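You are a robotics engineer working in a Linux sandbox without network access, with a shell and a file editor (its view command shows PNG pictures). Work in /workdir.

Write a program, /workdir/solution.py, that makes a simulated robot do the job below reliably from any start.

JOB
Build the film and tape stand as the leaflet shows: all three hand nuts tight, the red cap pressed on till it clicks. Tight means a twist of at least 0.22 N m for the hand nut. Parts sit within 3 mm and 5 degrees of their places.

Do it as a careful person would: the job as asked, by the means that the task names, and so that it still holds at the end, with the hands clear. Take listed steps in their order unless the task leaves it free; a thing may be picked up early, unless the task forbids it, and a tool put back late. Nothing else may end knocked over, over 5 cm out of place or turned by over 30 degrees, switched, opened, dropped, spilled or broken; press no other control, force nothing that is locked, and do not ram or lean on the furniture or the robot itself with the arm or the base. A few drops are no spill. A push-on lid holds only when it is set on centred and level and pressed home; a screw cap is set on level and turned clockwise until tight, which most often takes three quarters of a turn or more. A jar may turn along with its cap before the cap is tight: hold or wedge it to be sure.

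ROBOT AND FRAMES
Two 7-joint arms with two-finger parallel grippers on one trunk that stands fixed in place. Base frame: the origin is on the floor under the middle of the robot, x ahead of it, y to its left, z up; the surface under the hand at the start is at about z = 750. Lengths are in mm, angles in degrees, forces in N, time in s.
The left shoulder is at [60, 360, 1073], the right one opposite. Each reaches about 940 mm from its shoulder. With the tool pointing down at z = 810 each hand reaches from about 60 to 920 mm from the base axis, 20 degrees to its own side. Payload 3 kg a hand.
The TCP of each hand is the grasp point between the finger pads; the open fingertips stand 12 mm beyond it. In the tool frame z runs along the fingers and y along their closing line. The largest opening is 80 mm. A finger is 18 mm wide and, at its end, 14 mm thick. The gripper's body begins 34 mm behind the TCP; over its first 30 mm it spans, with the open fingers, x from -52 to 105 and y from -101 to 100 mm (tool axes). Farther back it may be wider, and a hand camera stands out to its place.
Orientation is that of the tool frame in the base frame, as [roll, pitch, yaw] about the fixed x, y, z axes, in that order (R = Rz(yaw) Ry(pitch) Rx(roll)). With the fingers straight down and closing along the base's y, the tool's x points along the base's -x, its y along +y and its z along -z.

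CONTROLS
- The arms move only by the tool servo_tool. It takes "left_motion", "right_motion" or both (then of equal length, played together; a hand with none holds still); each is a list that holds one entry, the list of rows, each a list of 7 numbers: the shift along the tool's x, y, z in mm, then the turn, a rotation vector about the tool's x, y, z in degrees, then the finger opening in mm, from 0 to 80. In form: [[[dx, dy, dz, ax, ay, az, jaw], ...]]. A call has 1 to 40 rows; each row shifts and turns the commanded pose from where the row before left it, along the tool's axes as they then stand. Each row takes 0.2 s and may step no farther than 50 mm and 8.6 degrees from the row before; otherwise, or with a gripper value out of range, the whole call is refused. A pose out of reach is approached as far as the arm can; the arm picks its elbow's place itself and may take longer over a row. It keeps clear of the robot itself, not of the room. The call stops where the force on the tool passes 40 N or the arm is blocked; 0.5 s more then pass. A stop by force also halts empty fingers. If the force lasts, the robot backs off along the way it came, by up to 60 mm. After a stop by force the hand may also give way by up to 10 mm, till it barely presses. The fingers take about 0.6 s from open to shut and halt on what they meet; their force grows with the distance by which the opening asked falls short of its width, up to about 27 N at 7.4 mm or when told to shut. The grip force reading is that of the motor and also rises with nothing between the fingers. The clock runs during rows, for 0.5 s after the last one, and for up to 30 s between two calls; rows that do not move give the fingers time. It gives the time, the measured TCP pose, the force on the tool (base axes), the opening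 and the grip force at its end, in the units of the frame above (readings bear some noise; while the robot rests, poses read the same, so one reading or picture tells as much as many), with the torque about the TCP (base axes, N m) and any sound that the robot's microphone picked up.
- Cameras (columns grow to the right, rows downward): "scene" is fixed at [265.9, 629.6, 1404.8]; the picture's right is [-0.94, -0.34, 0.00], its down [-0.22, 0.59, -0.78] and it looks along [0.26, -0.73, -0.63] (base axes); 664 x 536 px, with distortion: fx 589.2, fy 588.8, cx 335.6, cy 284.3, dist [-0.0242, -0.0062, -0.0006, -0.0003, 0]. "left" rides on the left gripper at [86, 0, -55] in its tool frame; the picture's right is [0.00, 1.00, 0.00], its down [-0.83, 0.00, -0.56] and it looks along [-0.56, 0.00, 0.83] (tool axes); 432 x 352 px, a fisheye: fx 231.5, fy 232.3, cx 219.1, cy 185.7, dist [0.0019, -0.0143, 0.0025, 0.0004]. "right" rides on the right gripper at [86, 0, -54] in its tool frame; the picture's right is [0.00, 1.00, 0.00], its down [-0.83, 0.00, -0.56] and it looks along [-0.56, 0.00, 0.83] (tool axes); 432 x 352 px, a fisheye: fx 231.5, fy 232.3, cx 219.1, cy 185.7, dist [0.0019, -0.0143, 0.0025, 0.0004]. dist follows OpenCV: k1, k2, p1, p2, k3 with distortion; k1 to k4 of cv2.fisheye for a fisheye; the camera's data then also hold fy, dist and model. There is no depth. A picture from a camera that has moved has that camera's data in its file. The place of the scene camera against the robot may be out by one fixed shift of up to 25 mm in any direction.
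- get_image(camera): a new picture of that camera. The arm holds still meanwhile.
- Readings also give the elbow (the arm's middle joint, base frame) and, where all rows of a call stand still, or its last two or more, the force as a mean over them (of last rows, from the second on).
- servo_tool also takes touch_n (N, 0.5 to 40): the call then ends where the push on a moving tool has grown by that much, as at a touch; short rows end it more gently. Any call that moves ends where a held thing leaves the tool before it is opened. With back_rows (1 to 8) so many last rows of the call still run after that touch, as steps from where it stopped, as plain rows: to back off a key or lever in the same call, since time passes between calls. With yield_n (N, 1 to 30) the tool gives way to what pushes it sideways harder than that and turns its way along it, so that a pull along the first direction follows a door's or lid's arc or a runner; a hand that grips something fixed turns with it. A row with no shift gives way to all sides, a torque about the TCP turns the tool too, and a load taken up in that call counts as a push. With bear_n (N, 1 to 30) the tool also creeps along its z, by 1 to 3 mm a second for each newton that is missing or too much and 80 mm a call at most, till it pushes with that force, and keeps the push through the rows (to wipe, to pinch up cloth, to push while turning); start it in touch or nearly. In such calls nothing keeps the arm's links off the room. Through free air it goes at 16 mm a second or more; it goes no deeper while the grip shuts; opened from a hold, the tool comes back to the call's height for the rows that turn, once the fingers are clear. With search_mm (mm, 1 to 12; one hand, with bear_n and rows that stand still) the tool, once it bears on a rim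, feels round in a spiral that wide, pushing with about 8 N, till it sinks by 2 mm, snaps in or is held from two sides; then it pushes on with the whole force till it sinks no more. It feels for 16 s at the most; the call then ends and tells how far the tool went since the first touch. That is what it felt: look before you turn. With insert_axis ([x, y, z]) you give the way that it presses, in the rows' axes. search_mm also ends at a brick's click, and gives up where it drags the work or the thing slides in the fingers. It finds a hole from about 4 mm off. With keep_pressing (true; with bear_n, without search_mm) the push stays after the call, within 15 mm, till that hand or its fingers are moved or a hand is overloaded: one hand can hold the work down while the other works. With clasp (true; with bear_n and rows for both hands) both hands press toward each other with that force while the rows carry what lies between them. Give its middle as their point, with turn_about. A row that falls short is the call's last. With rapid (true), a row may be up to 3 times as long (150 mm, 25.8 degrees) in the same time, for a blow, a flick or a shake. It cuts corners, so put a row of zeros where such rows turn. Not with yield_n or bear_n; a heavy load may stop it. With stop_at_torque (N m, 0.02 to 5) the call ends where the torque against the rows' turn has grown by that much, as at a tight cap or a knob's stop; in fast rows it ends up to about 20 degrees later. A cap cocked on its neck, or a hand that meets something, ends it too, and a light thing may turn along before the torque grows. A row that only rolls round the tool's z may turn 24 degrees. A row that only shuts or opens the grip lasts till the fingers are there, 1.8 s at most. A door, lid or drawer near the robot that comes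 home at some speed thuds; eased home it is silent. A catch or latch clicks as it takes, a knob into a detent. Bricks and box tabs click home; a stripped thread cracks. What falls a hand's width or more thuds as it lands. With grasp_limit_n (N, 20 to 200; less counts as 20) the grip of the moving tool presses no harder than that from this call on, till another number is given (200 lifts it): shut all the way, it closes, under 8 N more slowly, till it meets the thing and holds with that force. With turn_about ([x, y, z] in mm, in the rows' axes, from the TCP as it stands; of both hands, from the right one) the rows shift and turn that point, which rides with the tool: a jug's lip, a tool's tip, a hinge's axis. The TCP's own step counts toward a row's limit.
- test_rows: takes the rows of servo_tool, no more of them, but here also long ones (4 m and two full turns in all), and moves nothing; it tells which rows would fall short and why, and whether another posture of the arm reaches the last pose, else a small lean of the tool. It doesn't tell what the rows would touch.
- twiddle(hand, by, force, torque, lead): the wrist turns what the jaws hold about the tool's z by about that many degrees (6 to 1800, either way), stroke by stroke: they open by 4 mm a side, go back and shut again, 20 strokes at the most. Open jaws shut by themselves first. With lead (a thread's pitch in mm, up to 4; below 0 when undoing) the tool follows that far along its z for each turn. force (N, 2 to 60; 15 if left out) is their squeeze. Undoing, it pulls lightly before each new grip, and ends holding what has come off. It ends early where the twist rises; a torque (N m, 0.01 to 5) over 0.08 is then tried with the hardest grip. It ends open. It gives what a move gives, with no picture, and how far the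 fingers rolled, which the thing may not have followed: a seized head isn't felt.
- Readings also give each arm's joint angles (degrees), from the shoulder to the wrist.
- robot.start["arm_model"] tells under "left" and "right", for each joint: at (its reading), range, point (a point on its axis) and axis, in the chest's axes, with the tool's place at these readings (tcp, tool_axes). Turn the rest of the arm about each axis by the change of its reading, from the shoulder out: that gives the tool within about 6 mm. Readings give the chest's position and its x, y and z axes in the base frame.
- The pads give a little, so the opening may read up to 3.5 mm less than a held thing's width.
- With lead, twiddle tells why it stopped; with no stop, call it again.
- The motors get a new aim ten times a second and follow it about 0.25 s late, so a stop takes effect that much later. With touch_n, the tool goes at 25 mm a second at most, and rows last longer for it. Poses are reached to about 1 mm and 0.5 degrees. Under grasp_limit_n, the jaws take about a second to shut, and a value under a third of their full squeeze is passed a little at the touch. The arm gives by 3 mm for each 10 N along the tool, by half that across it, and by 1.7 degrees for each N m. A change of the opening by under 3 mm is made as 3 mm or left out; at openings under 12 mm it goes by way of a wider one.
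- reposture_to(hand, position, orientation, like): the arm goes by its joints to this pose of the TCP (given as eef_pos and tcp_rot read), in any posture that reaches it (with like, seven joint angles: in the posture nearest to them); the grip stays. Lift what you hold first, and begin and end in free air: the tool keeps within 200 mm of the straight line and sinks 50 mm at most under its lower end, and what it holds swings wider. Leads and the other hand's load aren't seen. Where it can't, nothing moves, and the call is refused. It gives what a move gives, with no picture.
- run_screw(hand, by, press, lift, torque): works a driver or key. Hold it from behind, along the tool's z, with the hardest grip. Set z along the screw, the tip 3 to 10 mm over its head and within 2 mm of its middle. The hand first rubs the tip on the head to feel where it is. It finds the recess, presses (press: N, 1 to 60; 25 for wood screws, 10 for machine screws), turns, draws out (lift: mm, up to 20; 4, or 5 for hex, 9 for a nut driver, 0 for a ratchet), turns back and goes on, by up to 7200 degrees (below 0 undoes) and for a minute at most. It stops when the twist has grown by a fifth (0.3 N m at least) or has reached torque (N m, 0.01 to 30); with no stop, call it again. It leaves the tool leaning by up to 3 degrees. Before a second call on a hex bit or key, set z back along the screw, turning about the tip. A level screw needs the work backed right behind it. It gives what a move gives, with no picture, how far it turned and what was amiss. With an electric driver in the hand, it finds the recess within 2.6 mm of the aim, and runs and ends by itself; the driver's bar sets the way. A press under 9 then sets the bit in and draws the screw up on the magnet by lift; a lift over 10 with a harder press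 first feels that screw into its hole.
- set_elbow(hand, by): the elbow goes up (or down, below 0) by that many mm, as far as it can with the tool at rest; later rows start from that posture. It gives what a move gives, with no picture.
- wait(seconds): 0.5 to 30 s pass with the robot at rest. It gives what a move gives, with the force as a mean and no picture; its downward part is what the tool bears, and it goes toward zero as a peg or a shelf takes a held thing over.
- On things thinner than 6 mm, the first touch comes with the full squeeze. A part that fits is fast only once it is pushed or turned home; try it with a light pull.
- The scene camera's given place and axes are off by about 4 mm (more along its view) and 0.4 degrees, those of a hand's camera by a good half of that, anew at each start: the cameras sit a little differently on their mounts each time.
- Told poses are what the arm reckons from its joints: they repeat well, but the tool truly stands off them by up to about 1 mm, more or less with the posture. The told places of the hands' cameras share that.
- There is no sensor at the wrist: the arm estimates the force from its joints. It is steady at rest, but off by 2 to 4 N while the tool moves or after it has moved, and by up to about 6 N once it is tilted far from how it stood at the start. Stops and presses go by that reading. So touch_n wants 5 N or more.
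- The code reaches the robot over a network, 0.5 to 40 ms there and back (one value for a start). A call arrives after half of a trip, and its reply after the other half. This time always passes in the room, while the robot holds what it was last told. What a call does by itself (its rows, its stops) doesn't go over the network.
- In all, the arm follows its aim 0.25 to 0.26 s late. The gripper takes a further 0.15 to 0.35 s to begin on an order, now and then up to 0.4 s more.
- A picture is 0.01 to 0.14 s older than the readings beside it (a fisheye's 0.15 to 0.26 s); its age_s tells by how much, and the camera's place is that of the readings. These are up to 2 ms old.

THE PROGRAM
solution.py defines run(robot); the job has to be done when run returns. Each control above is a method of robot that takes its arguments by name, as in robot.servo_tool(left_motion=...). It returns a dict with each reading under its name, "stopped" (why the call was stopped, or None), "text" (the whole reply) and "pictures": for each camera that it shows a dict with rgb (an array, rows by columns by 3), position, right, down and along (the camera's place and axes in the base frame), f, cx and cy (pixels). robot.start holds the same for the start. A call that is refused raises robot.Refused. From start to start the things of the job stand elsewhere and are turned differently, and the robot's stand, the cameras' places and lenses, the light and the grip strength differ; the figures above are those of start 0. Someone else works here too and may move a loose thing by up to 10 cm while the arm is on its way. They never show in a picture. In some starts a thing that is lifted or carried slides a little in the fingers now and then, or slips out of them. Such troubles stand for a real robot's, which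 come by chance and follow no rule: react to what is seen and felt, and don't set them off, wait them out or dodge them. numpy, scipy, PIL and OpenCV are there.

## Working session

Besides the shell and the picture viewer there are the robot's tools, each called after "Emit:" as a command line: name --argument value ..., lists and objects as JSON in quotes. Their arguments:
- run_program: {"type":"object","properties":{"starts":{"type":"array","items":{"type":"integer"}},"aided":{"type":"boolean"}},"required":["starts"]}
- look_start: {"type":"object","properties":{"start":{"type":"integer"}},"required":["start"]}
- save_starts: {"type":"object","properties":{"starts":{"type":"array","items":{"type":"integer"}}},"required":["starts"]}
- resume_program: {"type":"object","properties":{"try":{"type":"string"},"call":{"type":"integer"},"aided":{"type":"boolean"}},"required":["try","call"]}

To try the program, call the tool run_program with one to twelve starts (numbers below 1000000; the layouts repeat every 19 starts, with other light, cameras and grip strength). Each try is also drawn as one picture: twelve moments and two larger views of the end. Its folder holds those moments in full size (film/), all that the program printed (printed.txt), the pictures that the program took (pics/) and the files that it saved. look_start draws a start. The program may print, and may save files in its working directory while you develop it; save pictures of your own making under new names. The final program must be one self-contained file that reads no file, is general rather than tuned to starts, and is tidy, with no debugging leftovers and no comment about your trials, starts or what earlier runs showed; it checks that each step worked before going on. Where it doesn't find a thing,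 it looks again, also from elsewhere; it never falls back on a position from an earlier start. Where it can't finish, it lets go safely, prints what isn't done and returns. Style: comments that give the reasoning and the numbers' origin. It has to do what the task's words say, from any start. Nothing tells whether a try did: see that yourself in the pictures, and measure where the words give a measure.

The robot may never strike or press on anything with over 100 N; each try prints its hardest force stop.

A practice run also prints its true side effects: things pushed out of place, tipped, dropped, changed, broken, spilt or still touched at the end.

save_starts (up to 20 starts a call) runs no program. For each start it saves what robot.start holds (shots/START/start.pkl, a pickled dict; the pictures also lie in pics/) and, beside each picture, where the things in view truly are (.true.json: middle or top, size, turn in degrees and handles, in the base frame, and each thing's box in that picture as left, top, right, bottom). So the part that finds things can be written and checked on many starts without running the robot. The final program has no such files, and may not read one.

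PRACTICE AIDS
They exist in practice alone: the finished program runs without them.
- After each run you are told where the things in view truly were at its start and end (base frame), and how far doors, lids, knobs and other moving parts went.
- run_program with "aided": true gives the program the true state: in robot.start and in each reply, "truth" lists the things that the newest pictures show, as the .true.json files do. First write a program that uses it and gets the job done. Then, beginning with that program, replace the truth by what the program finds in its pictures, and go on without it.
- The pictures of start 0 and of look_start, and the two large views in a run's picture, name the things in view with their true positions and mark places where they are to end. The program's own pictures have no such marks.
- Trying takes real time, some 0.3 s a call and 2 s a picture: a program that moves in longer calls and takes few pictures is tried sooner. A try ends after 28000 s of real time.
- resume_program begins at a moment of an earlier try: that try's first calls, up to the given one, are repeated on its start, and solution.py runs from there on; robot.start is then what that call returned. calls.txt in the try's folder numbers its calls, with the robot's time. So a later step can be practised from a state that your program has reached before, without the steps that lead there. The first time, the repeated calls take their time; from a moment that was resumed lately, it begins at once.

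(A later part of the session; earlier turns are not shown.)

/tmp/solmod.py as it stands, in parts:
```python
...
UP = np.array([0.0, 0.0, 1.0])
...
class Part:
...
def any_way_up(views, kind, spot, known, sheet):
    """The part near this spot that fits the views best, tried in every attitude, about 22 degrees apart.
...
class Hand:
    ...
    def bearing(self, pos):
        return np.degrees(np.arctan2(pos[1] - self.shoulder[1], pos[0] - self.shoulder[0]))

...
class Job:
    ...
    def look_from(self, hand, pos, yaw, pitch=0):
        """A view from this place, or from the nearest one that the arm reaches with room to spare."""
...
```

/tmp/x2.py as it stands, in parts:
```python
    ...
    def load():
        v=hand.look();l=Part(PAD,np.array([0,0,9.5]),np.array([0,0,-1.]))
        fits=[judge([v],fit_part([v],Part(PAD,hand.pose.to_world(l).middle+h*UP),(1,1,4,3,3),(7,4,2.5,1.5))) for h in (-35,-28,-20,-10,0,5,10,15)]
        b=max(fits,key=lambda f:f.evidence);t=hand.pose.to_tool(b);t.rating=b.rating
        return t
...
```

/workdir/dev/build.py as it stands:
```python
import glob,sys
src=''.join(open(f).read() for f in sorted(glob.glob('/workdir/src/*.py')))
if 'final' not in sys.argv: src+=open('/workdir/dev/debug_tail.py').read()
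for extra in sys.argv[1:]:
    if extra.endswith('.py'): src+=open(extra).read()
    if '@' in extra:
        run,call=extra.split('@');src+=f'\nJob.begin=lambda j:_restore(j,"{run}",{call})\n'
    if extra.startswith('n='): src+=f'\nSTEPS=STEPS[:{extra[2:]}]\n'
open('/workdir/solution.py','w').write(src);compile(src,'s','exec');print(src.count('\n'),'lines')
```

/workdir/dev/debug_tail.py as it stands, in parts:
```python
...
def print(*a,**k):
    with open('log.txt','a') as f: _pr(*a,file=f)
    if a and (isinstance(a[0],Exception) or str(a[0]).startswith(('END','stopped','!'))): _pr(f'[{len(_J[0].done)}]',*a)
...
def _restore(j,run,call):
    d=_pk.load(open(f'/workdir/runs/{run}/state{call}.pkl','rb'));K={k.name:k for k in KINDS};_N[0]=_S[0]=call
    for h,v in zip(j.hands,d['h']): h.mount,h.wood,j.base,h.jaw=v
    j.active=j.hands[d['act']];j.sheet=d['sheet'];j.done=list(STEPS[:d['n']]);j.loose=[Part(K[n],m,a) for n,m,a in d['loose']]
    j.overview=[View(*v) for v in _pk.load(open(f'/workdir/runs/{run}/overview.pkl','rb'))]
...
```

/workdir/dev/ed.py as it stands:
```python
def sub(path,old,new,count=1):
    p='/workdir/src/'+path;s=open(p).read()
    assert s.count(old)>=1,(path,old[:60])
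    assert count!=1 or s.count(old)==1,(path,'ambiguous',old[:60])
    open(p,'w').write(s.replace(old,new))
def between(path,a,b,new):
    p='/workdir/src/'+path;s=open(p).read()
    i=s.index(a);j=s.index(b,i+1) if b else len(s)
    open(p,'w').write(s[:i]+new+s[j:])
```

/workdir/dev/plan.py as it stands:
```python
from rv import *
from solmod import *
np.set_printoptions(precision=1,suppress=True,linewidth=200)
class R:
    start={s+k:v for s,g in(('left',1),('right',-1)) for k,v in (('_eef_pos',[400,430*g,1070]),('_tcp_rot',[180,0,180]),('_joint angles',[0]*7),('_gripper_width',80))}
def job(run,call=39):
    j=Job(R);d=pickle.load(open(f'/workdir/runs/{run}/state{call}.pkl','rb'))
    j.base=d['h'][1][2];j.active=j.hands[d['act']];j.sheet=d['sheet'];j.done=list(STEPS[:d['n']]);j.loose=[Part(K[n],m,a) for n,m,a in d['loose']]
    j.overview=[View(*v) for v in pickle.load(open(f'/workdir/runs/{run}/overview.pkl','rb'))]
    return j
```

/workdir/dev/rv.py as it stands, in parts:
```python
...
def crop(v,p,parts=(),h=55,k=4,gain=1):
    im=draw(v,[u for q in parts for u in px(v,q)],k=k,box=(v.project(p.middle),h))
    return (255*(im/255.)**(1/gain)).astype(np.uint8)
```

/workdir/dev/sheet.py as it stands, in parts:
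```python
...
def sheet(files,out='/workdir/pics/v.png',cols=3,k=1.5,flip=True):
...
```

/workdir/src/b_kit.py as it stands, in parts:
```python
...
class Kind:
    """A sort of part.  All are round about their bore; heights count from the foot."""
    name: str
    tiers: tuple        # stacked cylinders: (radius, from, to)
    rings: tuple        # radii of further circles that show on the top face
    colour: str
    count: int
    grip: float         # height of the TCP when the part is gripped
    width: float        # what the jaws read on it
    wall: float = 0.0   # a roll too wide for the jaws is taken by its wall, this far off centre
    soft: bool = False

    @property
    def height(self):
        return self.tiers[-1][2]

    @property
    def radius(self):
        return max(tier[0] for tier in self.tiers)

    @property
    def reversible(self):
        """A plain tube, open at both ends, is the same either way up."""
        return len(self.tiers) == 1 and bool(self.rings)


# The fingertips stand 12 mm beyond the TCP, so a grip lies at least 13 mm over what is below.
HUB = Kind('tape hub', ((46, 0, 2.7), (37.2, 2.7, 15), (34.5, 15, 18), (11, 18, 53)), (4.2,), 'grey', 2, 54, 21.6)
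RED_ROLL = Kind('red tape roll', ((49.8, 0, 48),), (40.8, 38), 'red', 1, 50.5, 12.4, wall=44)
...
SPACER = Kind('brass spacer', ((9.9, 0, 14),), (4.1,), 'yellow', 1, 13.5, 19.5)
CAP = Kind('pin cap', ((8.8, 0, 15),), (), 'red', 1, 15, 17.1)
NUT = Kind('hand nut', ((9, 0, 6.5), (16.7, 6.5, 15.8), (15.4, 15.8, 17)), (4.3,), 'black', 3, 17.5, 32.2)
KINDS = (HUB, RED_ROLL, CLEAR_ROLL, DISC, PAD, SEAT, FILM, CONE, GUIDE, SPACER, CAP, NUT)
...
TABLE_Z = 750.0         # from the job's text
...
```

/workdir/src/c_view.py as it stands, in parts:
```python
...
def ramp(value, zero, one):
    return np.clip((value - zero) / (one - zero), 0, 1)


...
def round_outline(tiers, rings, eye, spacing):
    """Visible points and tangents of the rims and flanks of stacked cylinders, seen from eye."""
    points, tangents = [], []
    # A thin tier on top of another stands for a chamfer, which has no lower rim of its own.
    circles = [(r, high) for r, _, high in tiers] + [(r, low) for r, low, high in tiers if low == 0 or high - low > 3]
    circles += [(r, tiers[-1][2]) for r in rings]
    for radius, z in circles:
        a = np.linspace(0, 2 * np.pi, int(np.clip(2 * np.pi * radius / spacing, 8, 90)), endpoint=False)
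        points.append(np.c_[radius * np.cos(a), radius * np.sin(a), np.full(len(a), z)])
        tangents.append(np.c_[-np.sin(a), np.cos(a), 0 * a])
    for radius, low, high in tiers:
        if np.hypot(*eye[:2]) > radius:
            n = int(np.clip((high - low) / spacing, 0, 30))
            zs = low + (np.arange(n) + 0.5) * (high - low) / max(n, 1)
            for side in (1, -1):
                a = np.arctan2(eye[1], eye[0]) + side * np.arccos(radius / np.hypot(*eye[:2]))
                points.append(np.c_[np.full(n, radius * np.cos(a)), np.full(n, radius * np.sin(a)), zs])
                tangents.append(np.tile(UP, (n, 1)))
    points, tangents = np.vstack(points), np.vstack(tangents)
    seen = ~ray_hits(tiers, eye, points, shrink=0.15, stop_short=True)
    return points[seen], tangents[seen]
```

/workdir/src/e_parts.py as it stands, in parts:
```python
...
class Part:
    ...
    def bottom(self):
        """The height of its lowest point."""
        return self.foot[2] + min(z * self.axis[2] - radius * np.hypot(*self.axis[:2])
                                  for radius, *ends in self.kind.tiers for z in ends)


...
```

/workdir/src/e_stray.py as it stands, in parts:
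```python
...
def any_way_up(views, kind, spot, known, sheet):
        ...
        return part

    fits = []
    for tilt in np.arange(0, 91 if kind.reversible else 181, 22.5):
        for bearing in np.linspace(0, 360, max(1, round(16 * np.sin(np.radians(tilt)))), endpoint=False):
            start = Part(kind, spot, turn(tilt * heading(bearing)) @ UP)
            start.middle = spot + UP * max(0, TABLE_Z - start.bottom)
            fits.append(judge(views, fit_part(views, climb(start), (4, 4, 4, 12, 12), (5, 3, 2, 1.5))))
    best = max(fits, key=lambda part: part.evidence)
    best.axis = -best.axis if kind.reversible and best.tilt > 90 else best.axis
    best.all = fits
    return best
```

```bash
cd /workdir && cat > /tmp/x6.py <<'E'
def build(self):
    import glob,re
    run=RUN;call=max(int(re.findall(r'state(\d+)',f)[0]) for f in glob.glob(f'/workdir/runs/{run}/state*.pkl'))
    _restore(self,run,call)
    D=_pk.load(open(f'/workdir/runs/{run}/drops.pkl','rb'));K={k.name:k for k in KINDS}
    T=[t for t in D['T'] if not any(p.kind.name==t['name'] and np.linalg.norm(p.middle-t['centre'])<10 for p in self.loose)]
    T+=EXTRA
    for t in T: self.loose.append(Part(K[t['name']],np.array(t['centre'],float)))
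    out=[];rng=np.random.default_rng(0)
    for t in T:
        kind=K[t['name']]
        if kind.radius>30: continue
        spot=np.array(t['centre'],float)+rng.uniform(-4,4,3);n=len(_LOG)
        hand=min(self.hands,key=lambda h:np.linalg.norm(h.shoulder-spot)+100*(h is not self.active))
        self.look_from(hand,spot*[1,1,0]+(TABLE_Z+130)*UP,hand.bearing(spot))
        for yaw in hand.bearing(spot)+hand.sign*np.array([80,0,-80,-170]):
            self.look_from(hand,spot+(np.hypot(kind.radius,kind.height/2)+35)*UP,yaw)
        tr=[u for d in _LOG[n:] for u in d['truth'] or () if u['name']==t['name'] and np.linalg.norm(np.array(u['centre'])-t['centre'])<25]
        out.append((t['name'],spot,n,tr[0] if tr else t));print('!',t['name'],spot,tr[0].get('tilt') if tr else None,[round(d['pos'][2]) for d in _LOG[n:]])
    _pk.dump(dict(out=out,run=run,call=call),open('close.pkl','wb'))
Job.build=build
E
(echo "RUN='034_start5';EXTRA=[]"; cat /tmp/x6.py) > /tmp/x7.py; python3 dev/build.py /tmp/x7.py
```

```text
1871 lines
```

Emit:
resume_program --try "034_start5" --call 107 --aided true

```text
start 5: the program ran to its end; ended at 228 s after 14 calls; force stops 0; side effects: none; picture: runs/039_start5/film.png
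truly, at the start (base frame, mm): tape hub middle [417.0, 121.0, 780.0], turned -47.0 degrees; clear tape roll middle [681.0, 241.0, 780.0], turned -68.0 degrees; cover disc middle [513.0, -385.0, 765.0], turned -90.0 degrees; tape hub middle [480.0, 293.0, 782.0], turned -150.0 degrees; red tape roll middle [668.0, 96.0, 780.0], turned -90.0 degrees; cover disc middle [513.0, -509.0, 765.0], turned -90.0 degrees; brake pad middle [710.0, -365.0, 760.0], turned -90.0 degrees; film seat middle [786.0, -502.0, 760.0], turned -24.0 degrees; black film roll middle [608.0, -545.0, 806.0], turned -84.0 degrees; film cone middle [623.0, -358.0, 772.0], turned -90.0 degrees; brass spacer middle [703.0, -306.0, 763.0], turned -54.0 degrees; film guide middle [713.0, -440.0, 806.0], turned -90.0 degrees; pin cap middle [709.0, -169.0, 764.0], turned 127.0 degrees; hand nut middle [690.0, -246.0, 764.0], turned -52.0 degrees; hand nut middle [709.0, -64.0, 764.0], turned -44.0 degrees; hand nut middle [680.0, 8.0, 764.0], turned -86.0 degrees
truly, at the end (base frame, mm): tape hub middle [587.0, 6.0, 782.0], turned -27.0 degrees; clear tape roll middle [681.0, 241.0, 780.0], turned -68.0 degrees; cover disc middle [513.0, -385.0, 765.0], turned -90.0 degrees; tape hub middle [480.0, 293.0, 782.0], turned -150.0 degrees; red tape roll middle [668.0, 96.0, 780.0], turned -90.0 degrees; cover disc middle [513.0, -509.0, 765.0], turned -90.0 degrees; brake pad middle [473.0, -291.0, 770.0], turned -102.0 degrees; film seat middle [786.0, -502.0, 760.0], turned -24.0 degrees; black film roll middle [608.0, -545.0, 806.0], turned -84.0 degrees; film cone middle [236.0, -467.0, 766.0], turned -108.0 degrees; brass spacer middle [375.0, -22.0, 759.0], turned 130.0 degrees; film guide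 middle [713.0, -440.0, 806.0], turned -90.0 degrees; pin cap middle [359.0, -182.0, 759.0], turned -24.0 degrees; hand nut middle [532.0, -157.0, 774.0], turned 47.0 degrees; hand nut middle [709.0, -64.0, 764.0], turned -44.0 degrees; hand nut middle [680.0, 8.0, 764.0], turned -86.0 degrees
[0] ! brake pad [ 474.1 -292.8  766.3] 0 [890, 945, 896, 905, 885]
[0] ! reposture None
[0] stopped, as the right hand does not reach its goal; not done:
[0] END t 227.7 calls 121 pics 5 cpu 1
```

```bash
cd /workdir && (echo "RUN='034_start14';EXTRA=[]"; cat /tmp/x6.py) > /tmp/x7.py; python3 dev/build.py /tmp/x7.py
```

```text
1871 lines
```

Emit:
resume_program --try "034_start14" --call 104 --aided true

```text
start 14: the program ran to its end; ended at 278 s after 36 calls; force stops 0; side effects: none; picture: runs/040_start14/film.png
truly, at the start (base frame, mm): tape hub middle [523.0, 200.0, 782.0], turned -90.0 degrees; clear tape roll middle [733.0, 327.0, 780.0], turned 166.0 degrees; cover disc middle [513.0, -285.0, 765.0], turned -90.0 degrees; tape hub middle [439.0, 321.0, 782.0], turned 100.0 degrees; red tape roll middle [668.0, 196.0, 780.0], turned -90.0 degrees; cover disc middle [514.0, -454.0, 765.0], turned 96.0 degrees; brake pad middle [637.0, -357.0, 760.0], turned -109.0 degrees; film seat middle [787.0, -405.0, 760.0], turned -119.0 degrees; black film roll middle [669.0, -485.0, 804.0], turned 95.0 degrees; film cone middle [644.0, -220.0, 772.0], turned -90.0 degrees; brass spacer middle [616.0, 23.0, 763.0], turned -10.0 degrees; film guide middle [713.0, -340.0, 806.0], turned -90.0 degrees; pin cap middle [668.0, -39.0, 764.0], turned 100.0 degrees; hand nut middle [633.0, 105.0, 764.0], turned -90.0 degrees; hand nut middle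 [703.0, 100.0, 764.0], turned -90.0 degrees; hand nut middle [646.0, -79.0, 764.0], turned 180.0 degrees
truly, at the end (base frame, mm): tape hub middle [471.0, -190.0, 792.0], turned -92.0 degrees; clear tape roll middle [533.0, 90.0, 790.0], turned 89.0 degrees; cover disc middle [508.0, -77.0, 791.0], turned -101.0 degrees; tape hub middle [439.0, 321.0, 782.0], turned 100.0 degrees; red tape roll middle [668.0, 196.0, 780.0], turned -90.0 degrees; cover disc middle [514.0, -454.0, 765.0], turned 96.0 degrees; brake pad middle [637.0, -357.0, 760.0], turned -109.0 degrees; film seat middle [787.0, -405.0, 760.0], turned -119.0 degrees; black film roll middle [669.0, -485.0, 804.0], turned 95.0 degrees; film cone middle [644.0, -220.0, 772.0], turned -90.0 degrees; brass spacer middle [616.0, 23.0, 763.0], turned -10.0 degrees; film guide middle [333.0, -296.0, 760.0], turned 112.0 degrees; pin cap middle [529.0, -17.0, 775.0], turned 62.0 degrees; hand nut middle [633.0, 105.0, 764.0], turned -90.0 degrees; hand nut middle [703.0, 100.0, 764.0], turned -90.0 degrees; hand nut middle [549.0, 11.0, 774.0], turned 66.0 degrees
[0] ! reposture None
[0] ! film guide [ 334.1 -297.8  756.3] 90 [880, 843, 843, 843, 843]
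[0] ! reposture None
[0] ! pin cap [525.1 -14.5 778.3] 87 [881, 835, 835, 836, 845]
[0] ! hand nut [549.9  12.8 774.3] 0 [880, 878, 869, 829, 868]
[0] END t 278.0 calls 140 pics 15 cpu 2
```

```bash
cd /workdir && (echo "RUN='034_start16';EXTRA=[dict(name=n,centre=c) for n,c in (('film cone',[596,13,784]),('brass spacer',[575,-100,775]),('pin cap',[358,-402,758]),('hand nut',[760,151,764]),('hand nut',[454,-140,757]))]"; cat /tmp/x6.py) > /tmp/x7.py; python3 dev/build.py /tmp/x7.py
```

```text
1871 lines
```

Emit:
resume_program --try "034_start16" --call 102 --aided true

```text
start 16: the program ran to its end; ended at 312 s after 55 calls; force stops 0; side effects: none; picture: runs/041_start16/film.png
truly, at the start (base frame, mm): tape hub middle [573.0, 200.0, 782.0], turned -90.0 degrees; clear tape roll middle [640.0, 330.0, 780.0], turned 94.0 degrees; cover disc middle [563.0, -285.0, 765.0], turned -90.0 degrees; tape hub middle [508.0, 336.0, 782.0], turned -163.0 degrees; red tape roll middle [783.0, 308.0, 780.0], turned -11.0 degrees; cover disc middle [563.0, -409.0, 765.0], turned -90.0 degrees; brake pad middle [883.0, -361.0, 754.0], turned 75.0 degrees; film seat middle [741.0, -281.0, 766.0], turned 68.0 degrees; black film roll middle [719.0, -445.0, 806.0], turned 124.0 degrees; film cone middle [700.0, -107.0, 772.0], turned 162.0 degrees; brass spacer middle [702.0, -12.0, 763.0], turned -142.0 degrees; film guide middle [763.0, -340.0, 806.0], turned -90.0 degrees; pin cap middle [748.0, -10.0, 764.0], turned 130.0 degrees; hand nut middle [772.0, -85.0, 764.0], turned 84.0 degrees; hand nut middle [702.0, 158.0, 764.0], turned 15.0 degrees; hand nut middle [758.0, 152.0, 764.0], turned 126.0 degrees
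truly, at the end (base frame, mm): 
[0] ! film cone [597.1  11.2 780.3] None [880, 878, 868, 847, 867]
[0] ! brass spacer [571.1 -97.5 778.3] None [931, 907, 937, 907, 937]
[0] ! pin cap [ 358.9 -400.2  758.3] None [880, 805, 805, 805, 805]
[0] ! reposture None
[0] ! hand nut [763.5 153.5 760. ] None [880, 865, 815, 864, 875]
[0] ! hand nut [ 456.9 -143.7  758.8] None [880, 863, 812, 872, 852]
[0] END t 312.2 calls 157 pics 25 cpu 2
```

```bash
cd /workdir && cat > /tmp/cv.py <<'E'
from fd import *
ims=[]
for run in sys.argv[1:]:
    L=log(run);D=pickle.load(open(f'/workdir/runs/{run}/close.pkl','rb'));j=job(D['run'],D['call'])
    for name,spot,n,t in D['out']:
        k=K[name];vs=[V(d) for d in L[n:n+5]]
        p=any_way_up(vs,k,spot,j.loose,j.sheet)
        by={}
        for q in p.all:
            b=int(round(q.tilt/22.5)*22.5);by[b]=max(by.get(b,-99),round(q.evidence))
        print(name,t['centre'],t.get('tilt'),f'{p.middle} t{p.tilt:.0f} r{p.rating:.2f} e{p.evidence:.0f}',sorted(by.items()))
        if k in(CAP,NUT,SPACER): ims+=[crop(v,p,(),h=28,k=5,gain=1.5) for v in vs]
sheet(ims,cols=5,k=1,flip=False)
E
dev/py /tmp/cv.py 040_start14 041_start16
```

```text
film guide [333.0, -296.0, 760.0] 90 [ 333.8 -295.1  759.5] t90 r1.10 e254 [(22, -20), (45, -6), (67, 52), (90, 254)]
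pin cap [529.0, -17.0, 775.0] 87 [529.8 -15.8 774.9] t97 r1.00 e117 [(22, 95), (45, 73), (67, 110), (90, 117), (112, 103), (135, 93), (157, 101)]
hand nut [549.0, 11.0, 774.0] 0 [549.   11.5 774.3] t1 r0.97 e212 [(0, 212), (22, 168), (45, 68), (67, 40), (90, 23), (112, 5), (135, 50), (157, 49), (180, 73)]
film cone [596, 13, 784] None [594.5  15.6 782.1] t1 r1.21 e461 [(0, 461), (22, 119), (45, 52), (67, 107), (90, 19), (112, 56), (135, 130), (157, 264), (180, 299)]
brass spacer [575, -100, 775] None [574.5 -98.3 771.9] t26 r0.94 e66 [(22, 66), (67, 41), (90, 64), (112, 47)]
pin cap [358, -402, 758] None [ 357.6 -402.6  758.1] t95 r1.12 e178 [(22, 93), (45, 92), (67, 72), (90, 178), (112, 87), (135, 92), (157, 94)]
hand nut [760, 151, 764] None [758.6 151.3 764.1] t5 r1.16 e330 [(0, 330), (22, 203), (45, 20), (67, 109), (90, 17), (112, 20), (135, 129), (157, 152), (180, 162)]
hand nut [454, -140, 757] None [ 453.6 -139.3  753.5] t3 r1.07 e276 [(0, 276), (22, 221), (45, 115), (67, 69), (90, 17), (112, 47), (135, 143), (157, 164), (180, 236)]
```

View /workdir/pics/v.png

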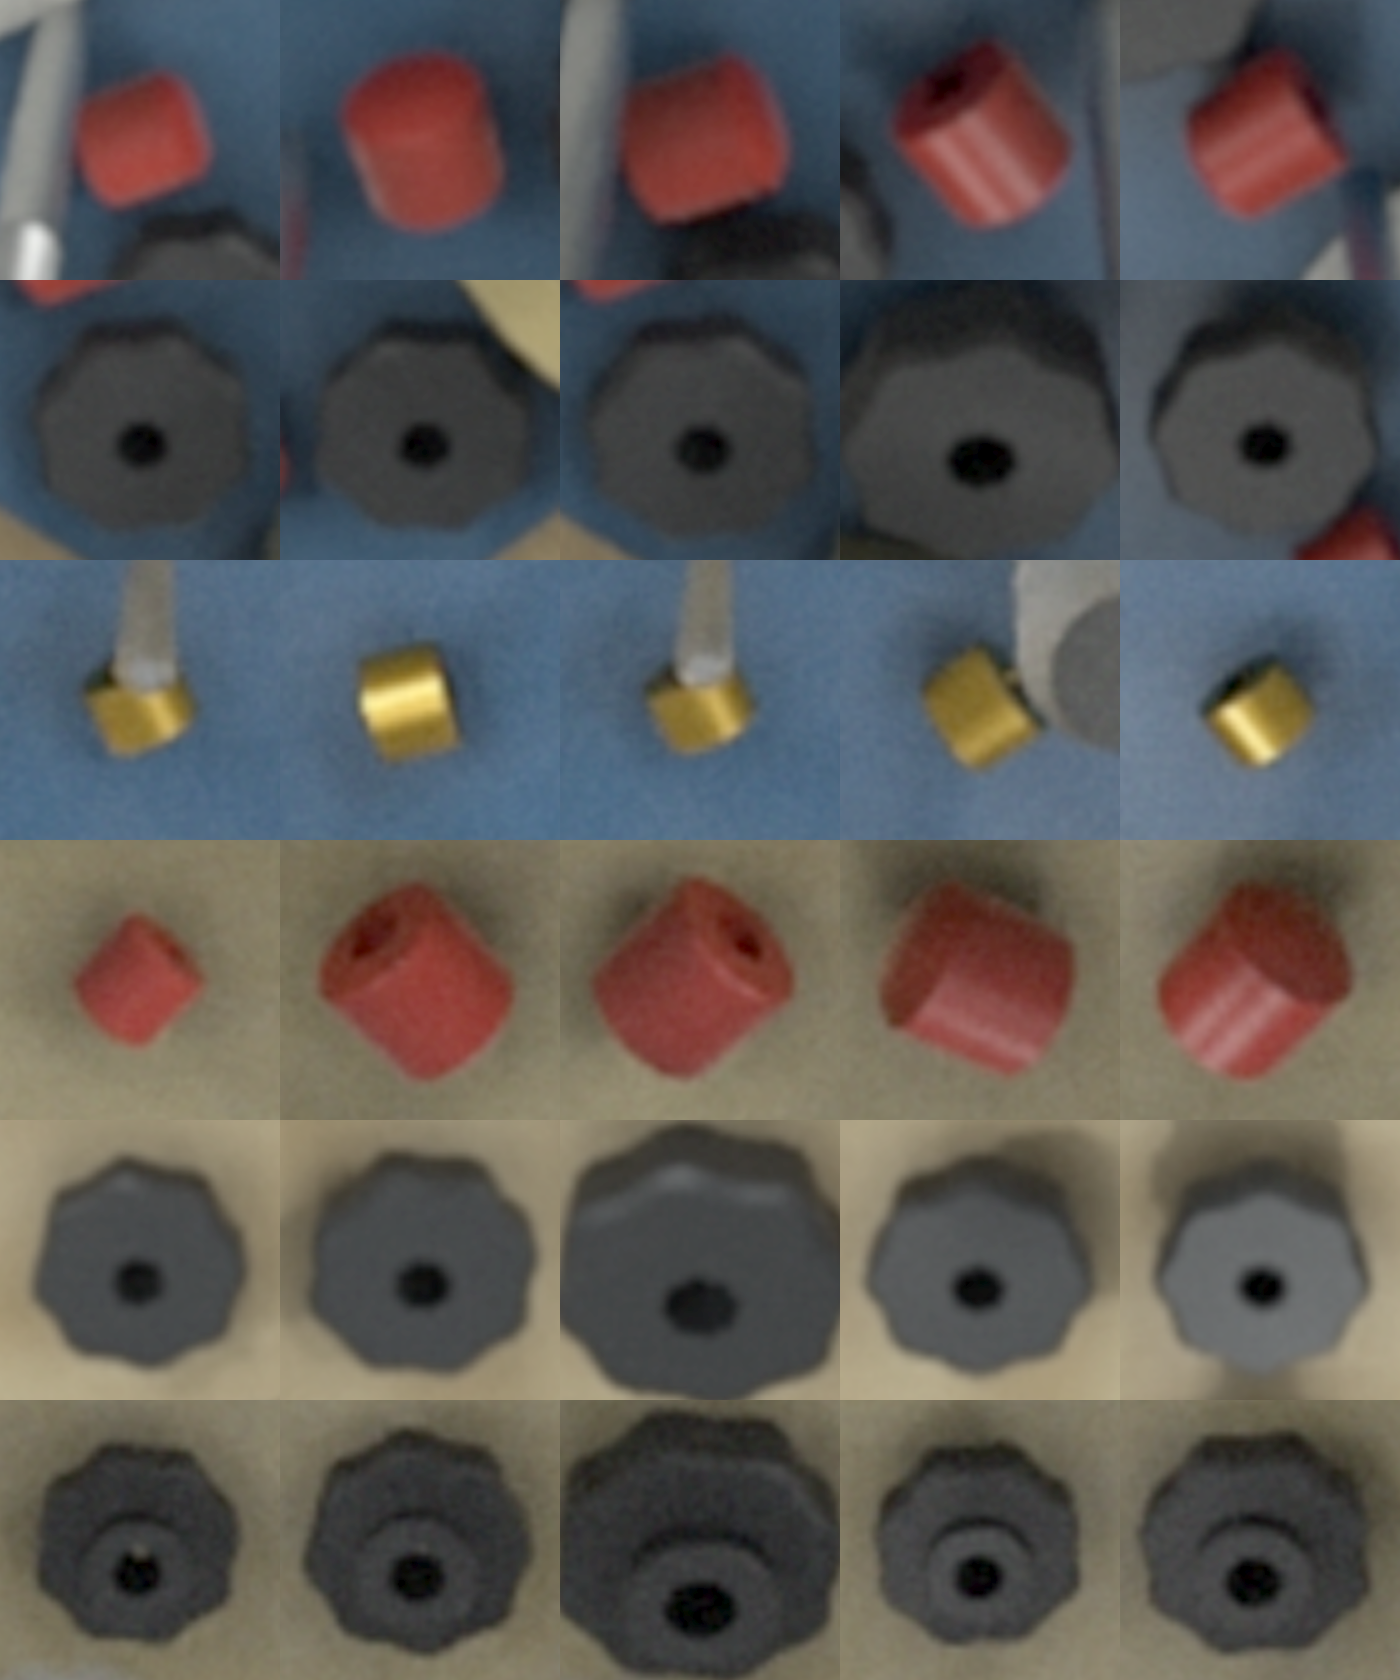

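```bash
cd /workdir && cat > /tmp/e1.py <<'E'
from ed import *
sub('c_view.py','''    circles += [(r, tiers[-1][2]) for r in rings]
''','''    circles += rings
''')
sub('b_kit.py','''    rings: tuple        # radii of further circles that show on the top face
''','''    rings: tuple        # further circles that show, such as the bore's ends: (radius, height)
''')
between('b_kit.py',"        return len(self.tiers) == 1 and bool(self.rings)","\n","        return len(self.tiers) == 1 and len(self.rings) > 1")
between('b_kit.py',"HUB = Kind(","KINDS = ",'''HUB = Kind('tape hub', ((46, 0, 2.7), (37.2, 2.7, 15), (34.5, 15, 18), (11, 18, 53)), ends(4.2, 53), 'grey', 2, 54, 21.6)
RED_ROLL = Kind('red tape roll', ((49.8, 0, 48),), ends(40.8, 48) + ends(38, 48), 'red', 1, 50.5, 12.4, wall=44)
CLEAR_ROLL = Kind('clear tape roll', ((49.8, 0, 48),), ends(38, 48), 'tan', 1, 50.5, 12.4, wall=44)
DISC = Kind('cover disc', ((45.8, 0, 2.7), (10.8, 2.7, 18.7)), ends(4.1, 18.7), 'white', 2, 17, 21.4)
PAD = Kind('brake pad', ((23.8, 0, 8),), ends(4.1, 8), 'green', 1, 13, 38, soft=True)
SEAT = Kind('film seat', ((27, 0, 4.7), (18.5, 4.7, 18), (15.7, 18, 21)), ends(4.1, 21), 'grey', 1, 19, 36.5)
FILM = Kind('black film roll', ((27.9, 0, 99.5),), ends(21.8, 99.5) + ends(19, 99.5), 'black', 1, 101, 55)
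CONE = Kind('film cone', ((18.5, 0, 14.2), (27, 14.2, 18.3), (10.7, 18.3, 33)), ends(4.2, 33), 'orange', 1, 32, 20.2)
GUIDE = Kind('film guide', ((10.9, 0, 100),), ends(3.1, 100), 'yellow', 1, 96, 21.4)
SPACER = Kind('brass spacer', ((9.9, 0, 14),), ends(4.1, 14), 'yellow', 1, 13.5, 19.5)
CAP = Kind('pin cap', ((8.8, 0, 15),), ((3, 0),), 'red', 1, 15, 17.1)
NUT = Kind('hand nut', ((9, 0, 6.5), (16.7, 6.5, 15.8), (15.4, 15.8, 17)), ends(4.3, 17), 'black', 3, 17.5, 32.2)
''')
sub('b_kit.py','''# The fingertips stand 12 mm beyond''','''def ends(radius, height):
    return (radius, 0), (radius, height)


# The fingertips stand 12 mm beyond''')
sub('e_parts.py','''for radius, *ends in self.kind.tiers for z in ends)''','''for radius, *heights in self.kind.tiers for z in heights)''')
between('e_stray.py','    best = max(fits, key=lambda part: part.evidence)',None,'''    # Parts mostly come to rest on an end or on their side, and never inside the table.
    best = max(fits, key=lambda p: p.evidence * (1 - 0.008 * min(abs((p.tilt + 45) % 90 - 45), 30))
               * ramp(p.bottom, TABLE_Z - 8, TABLE_Z - 2))
    best.axis = -best.axis if kind.reversible and best.tilt > 90 else best.axis
    best.all = fits
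    return best


''')
E
dev/py /tmp/e1.py; sed -i 's/^sheet(ims/#sheet(ims/; s/print(name,t\[.centre.\],t.get(.tilt.),f.{p.middle}/print(name,t["centre"],t.get("tilt"),p.axis*57,max([q.evidence for q in p.all if q.axis@p.axis<-0.9],default=0).__round__(),f'"'"'{p.middle}/' /tmp/cv.py; dev/py /tmp/cv.py 040_start14 041_start16
```

```text
film guide [333.0, -296.0, 760.0] 90 [53.1 20.7  0.2] 251 [ 333.8 -295.2  759.5] t90 r1.10 e257 [(22, -20), (45, -6), (67, 53), (90, 257)]
pin cap [529.0, -17.0, 775.0] 87 [-49.3  28.4   4.2] 110 [529.9 -16.  774.7] t86 r0.98 e120 [(22, 95), (45, 73), (67, 120), (90, 122), (112, 109), (135, 84), (157, 89)]
hand nut [549.0, 11.0, 774.0] 0 [-1.  -0.4 57. ] 67 [549.   11.5 774.3] t1 r0.97 e212 [(0, 212), (22, 168), (45, 68), (67, 40), (90, 21), (112, 2), (135, 33), (157, 39), (180, 67)]
film cone [596, 13, 784] None [-0.5  0.  57. ] 333 [594.5  15.6 782.1] t1 r1.21 e461 [(0, 461), (22, 119), (45, 52), (67, 107), (90, 12), (112, 48), (135, 117), (157, 275), (180, 333)]
brass spacer [575, -100, 775] None [-33.9 -45.8   0.3] 63 [573.1 -98.5 773.7] t90 r0.89 e63 [(22, 66), (67, 45), (90, 63), (112, 55)]
pin cap [358, -402, 758] None [ 37.5 -42.6   5.2] 173 [ 357.5 -402.6  758.1] t85 r1.12 e183 [(22, 93), (45, 92), (67, 73), (90, 183), (112, 66), (135, 85), (157, 85)]
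hand nut [760, 151, 764] None [-0.5 -0.9 57. ] 165 [758.6 151.4 764.3] t1 r1.14 e329 [(0, 330), (22, 203), (45, 18), (67, 109), (90, 19), (112, 8), (135, 109), (157, 135), (180, 165)]
hand nut [454, -140, 757] None [  1.2  -0.2 -57. ] 276 [ 453.4 -139.4  758.5] t179 r1.05 e264 [(0, 276), (22, 221), (45, 115), (67, 69), (90, 17), (112, 38), (135, 133), (157, 142), (180, 264)]
```

```bash
cd /workdir && wc -l src/*.py && ls
```

```text
   48 src/a_head.py
   69 src/b_kit.py
  251 src/c_view.py
  123 src/d_base.py
  222 src/e_parts.py
   80 src/e_stray.py
  193 src/f_hand.py
  227 src/g_plan.py
  564 src/h_job.py
 1777 total
dev
pics
runs
shots
solution.py
src
start0
tools_list.py
```

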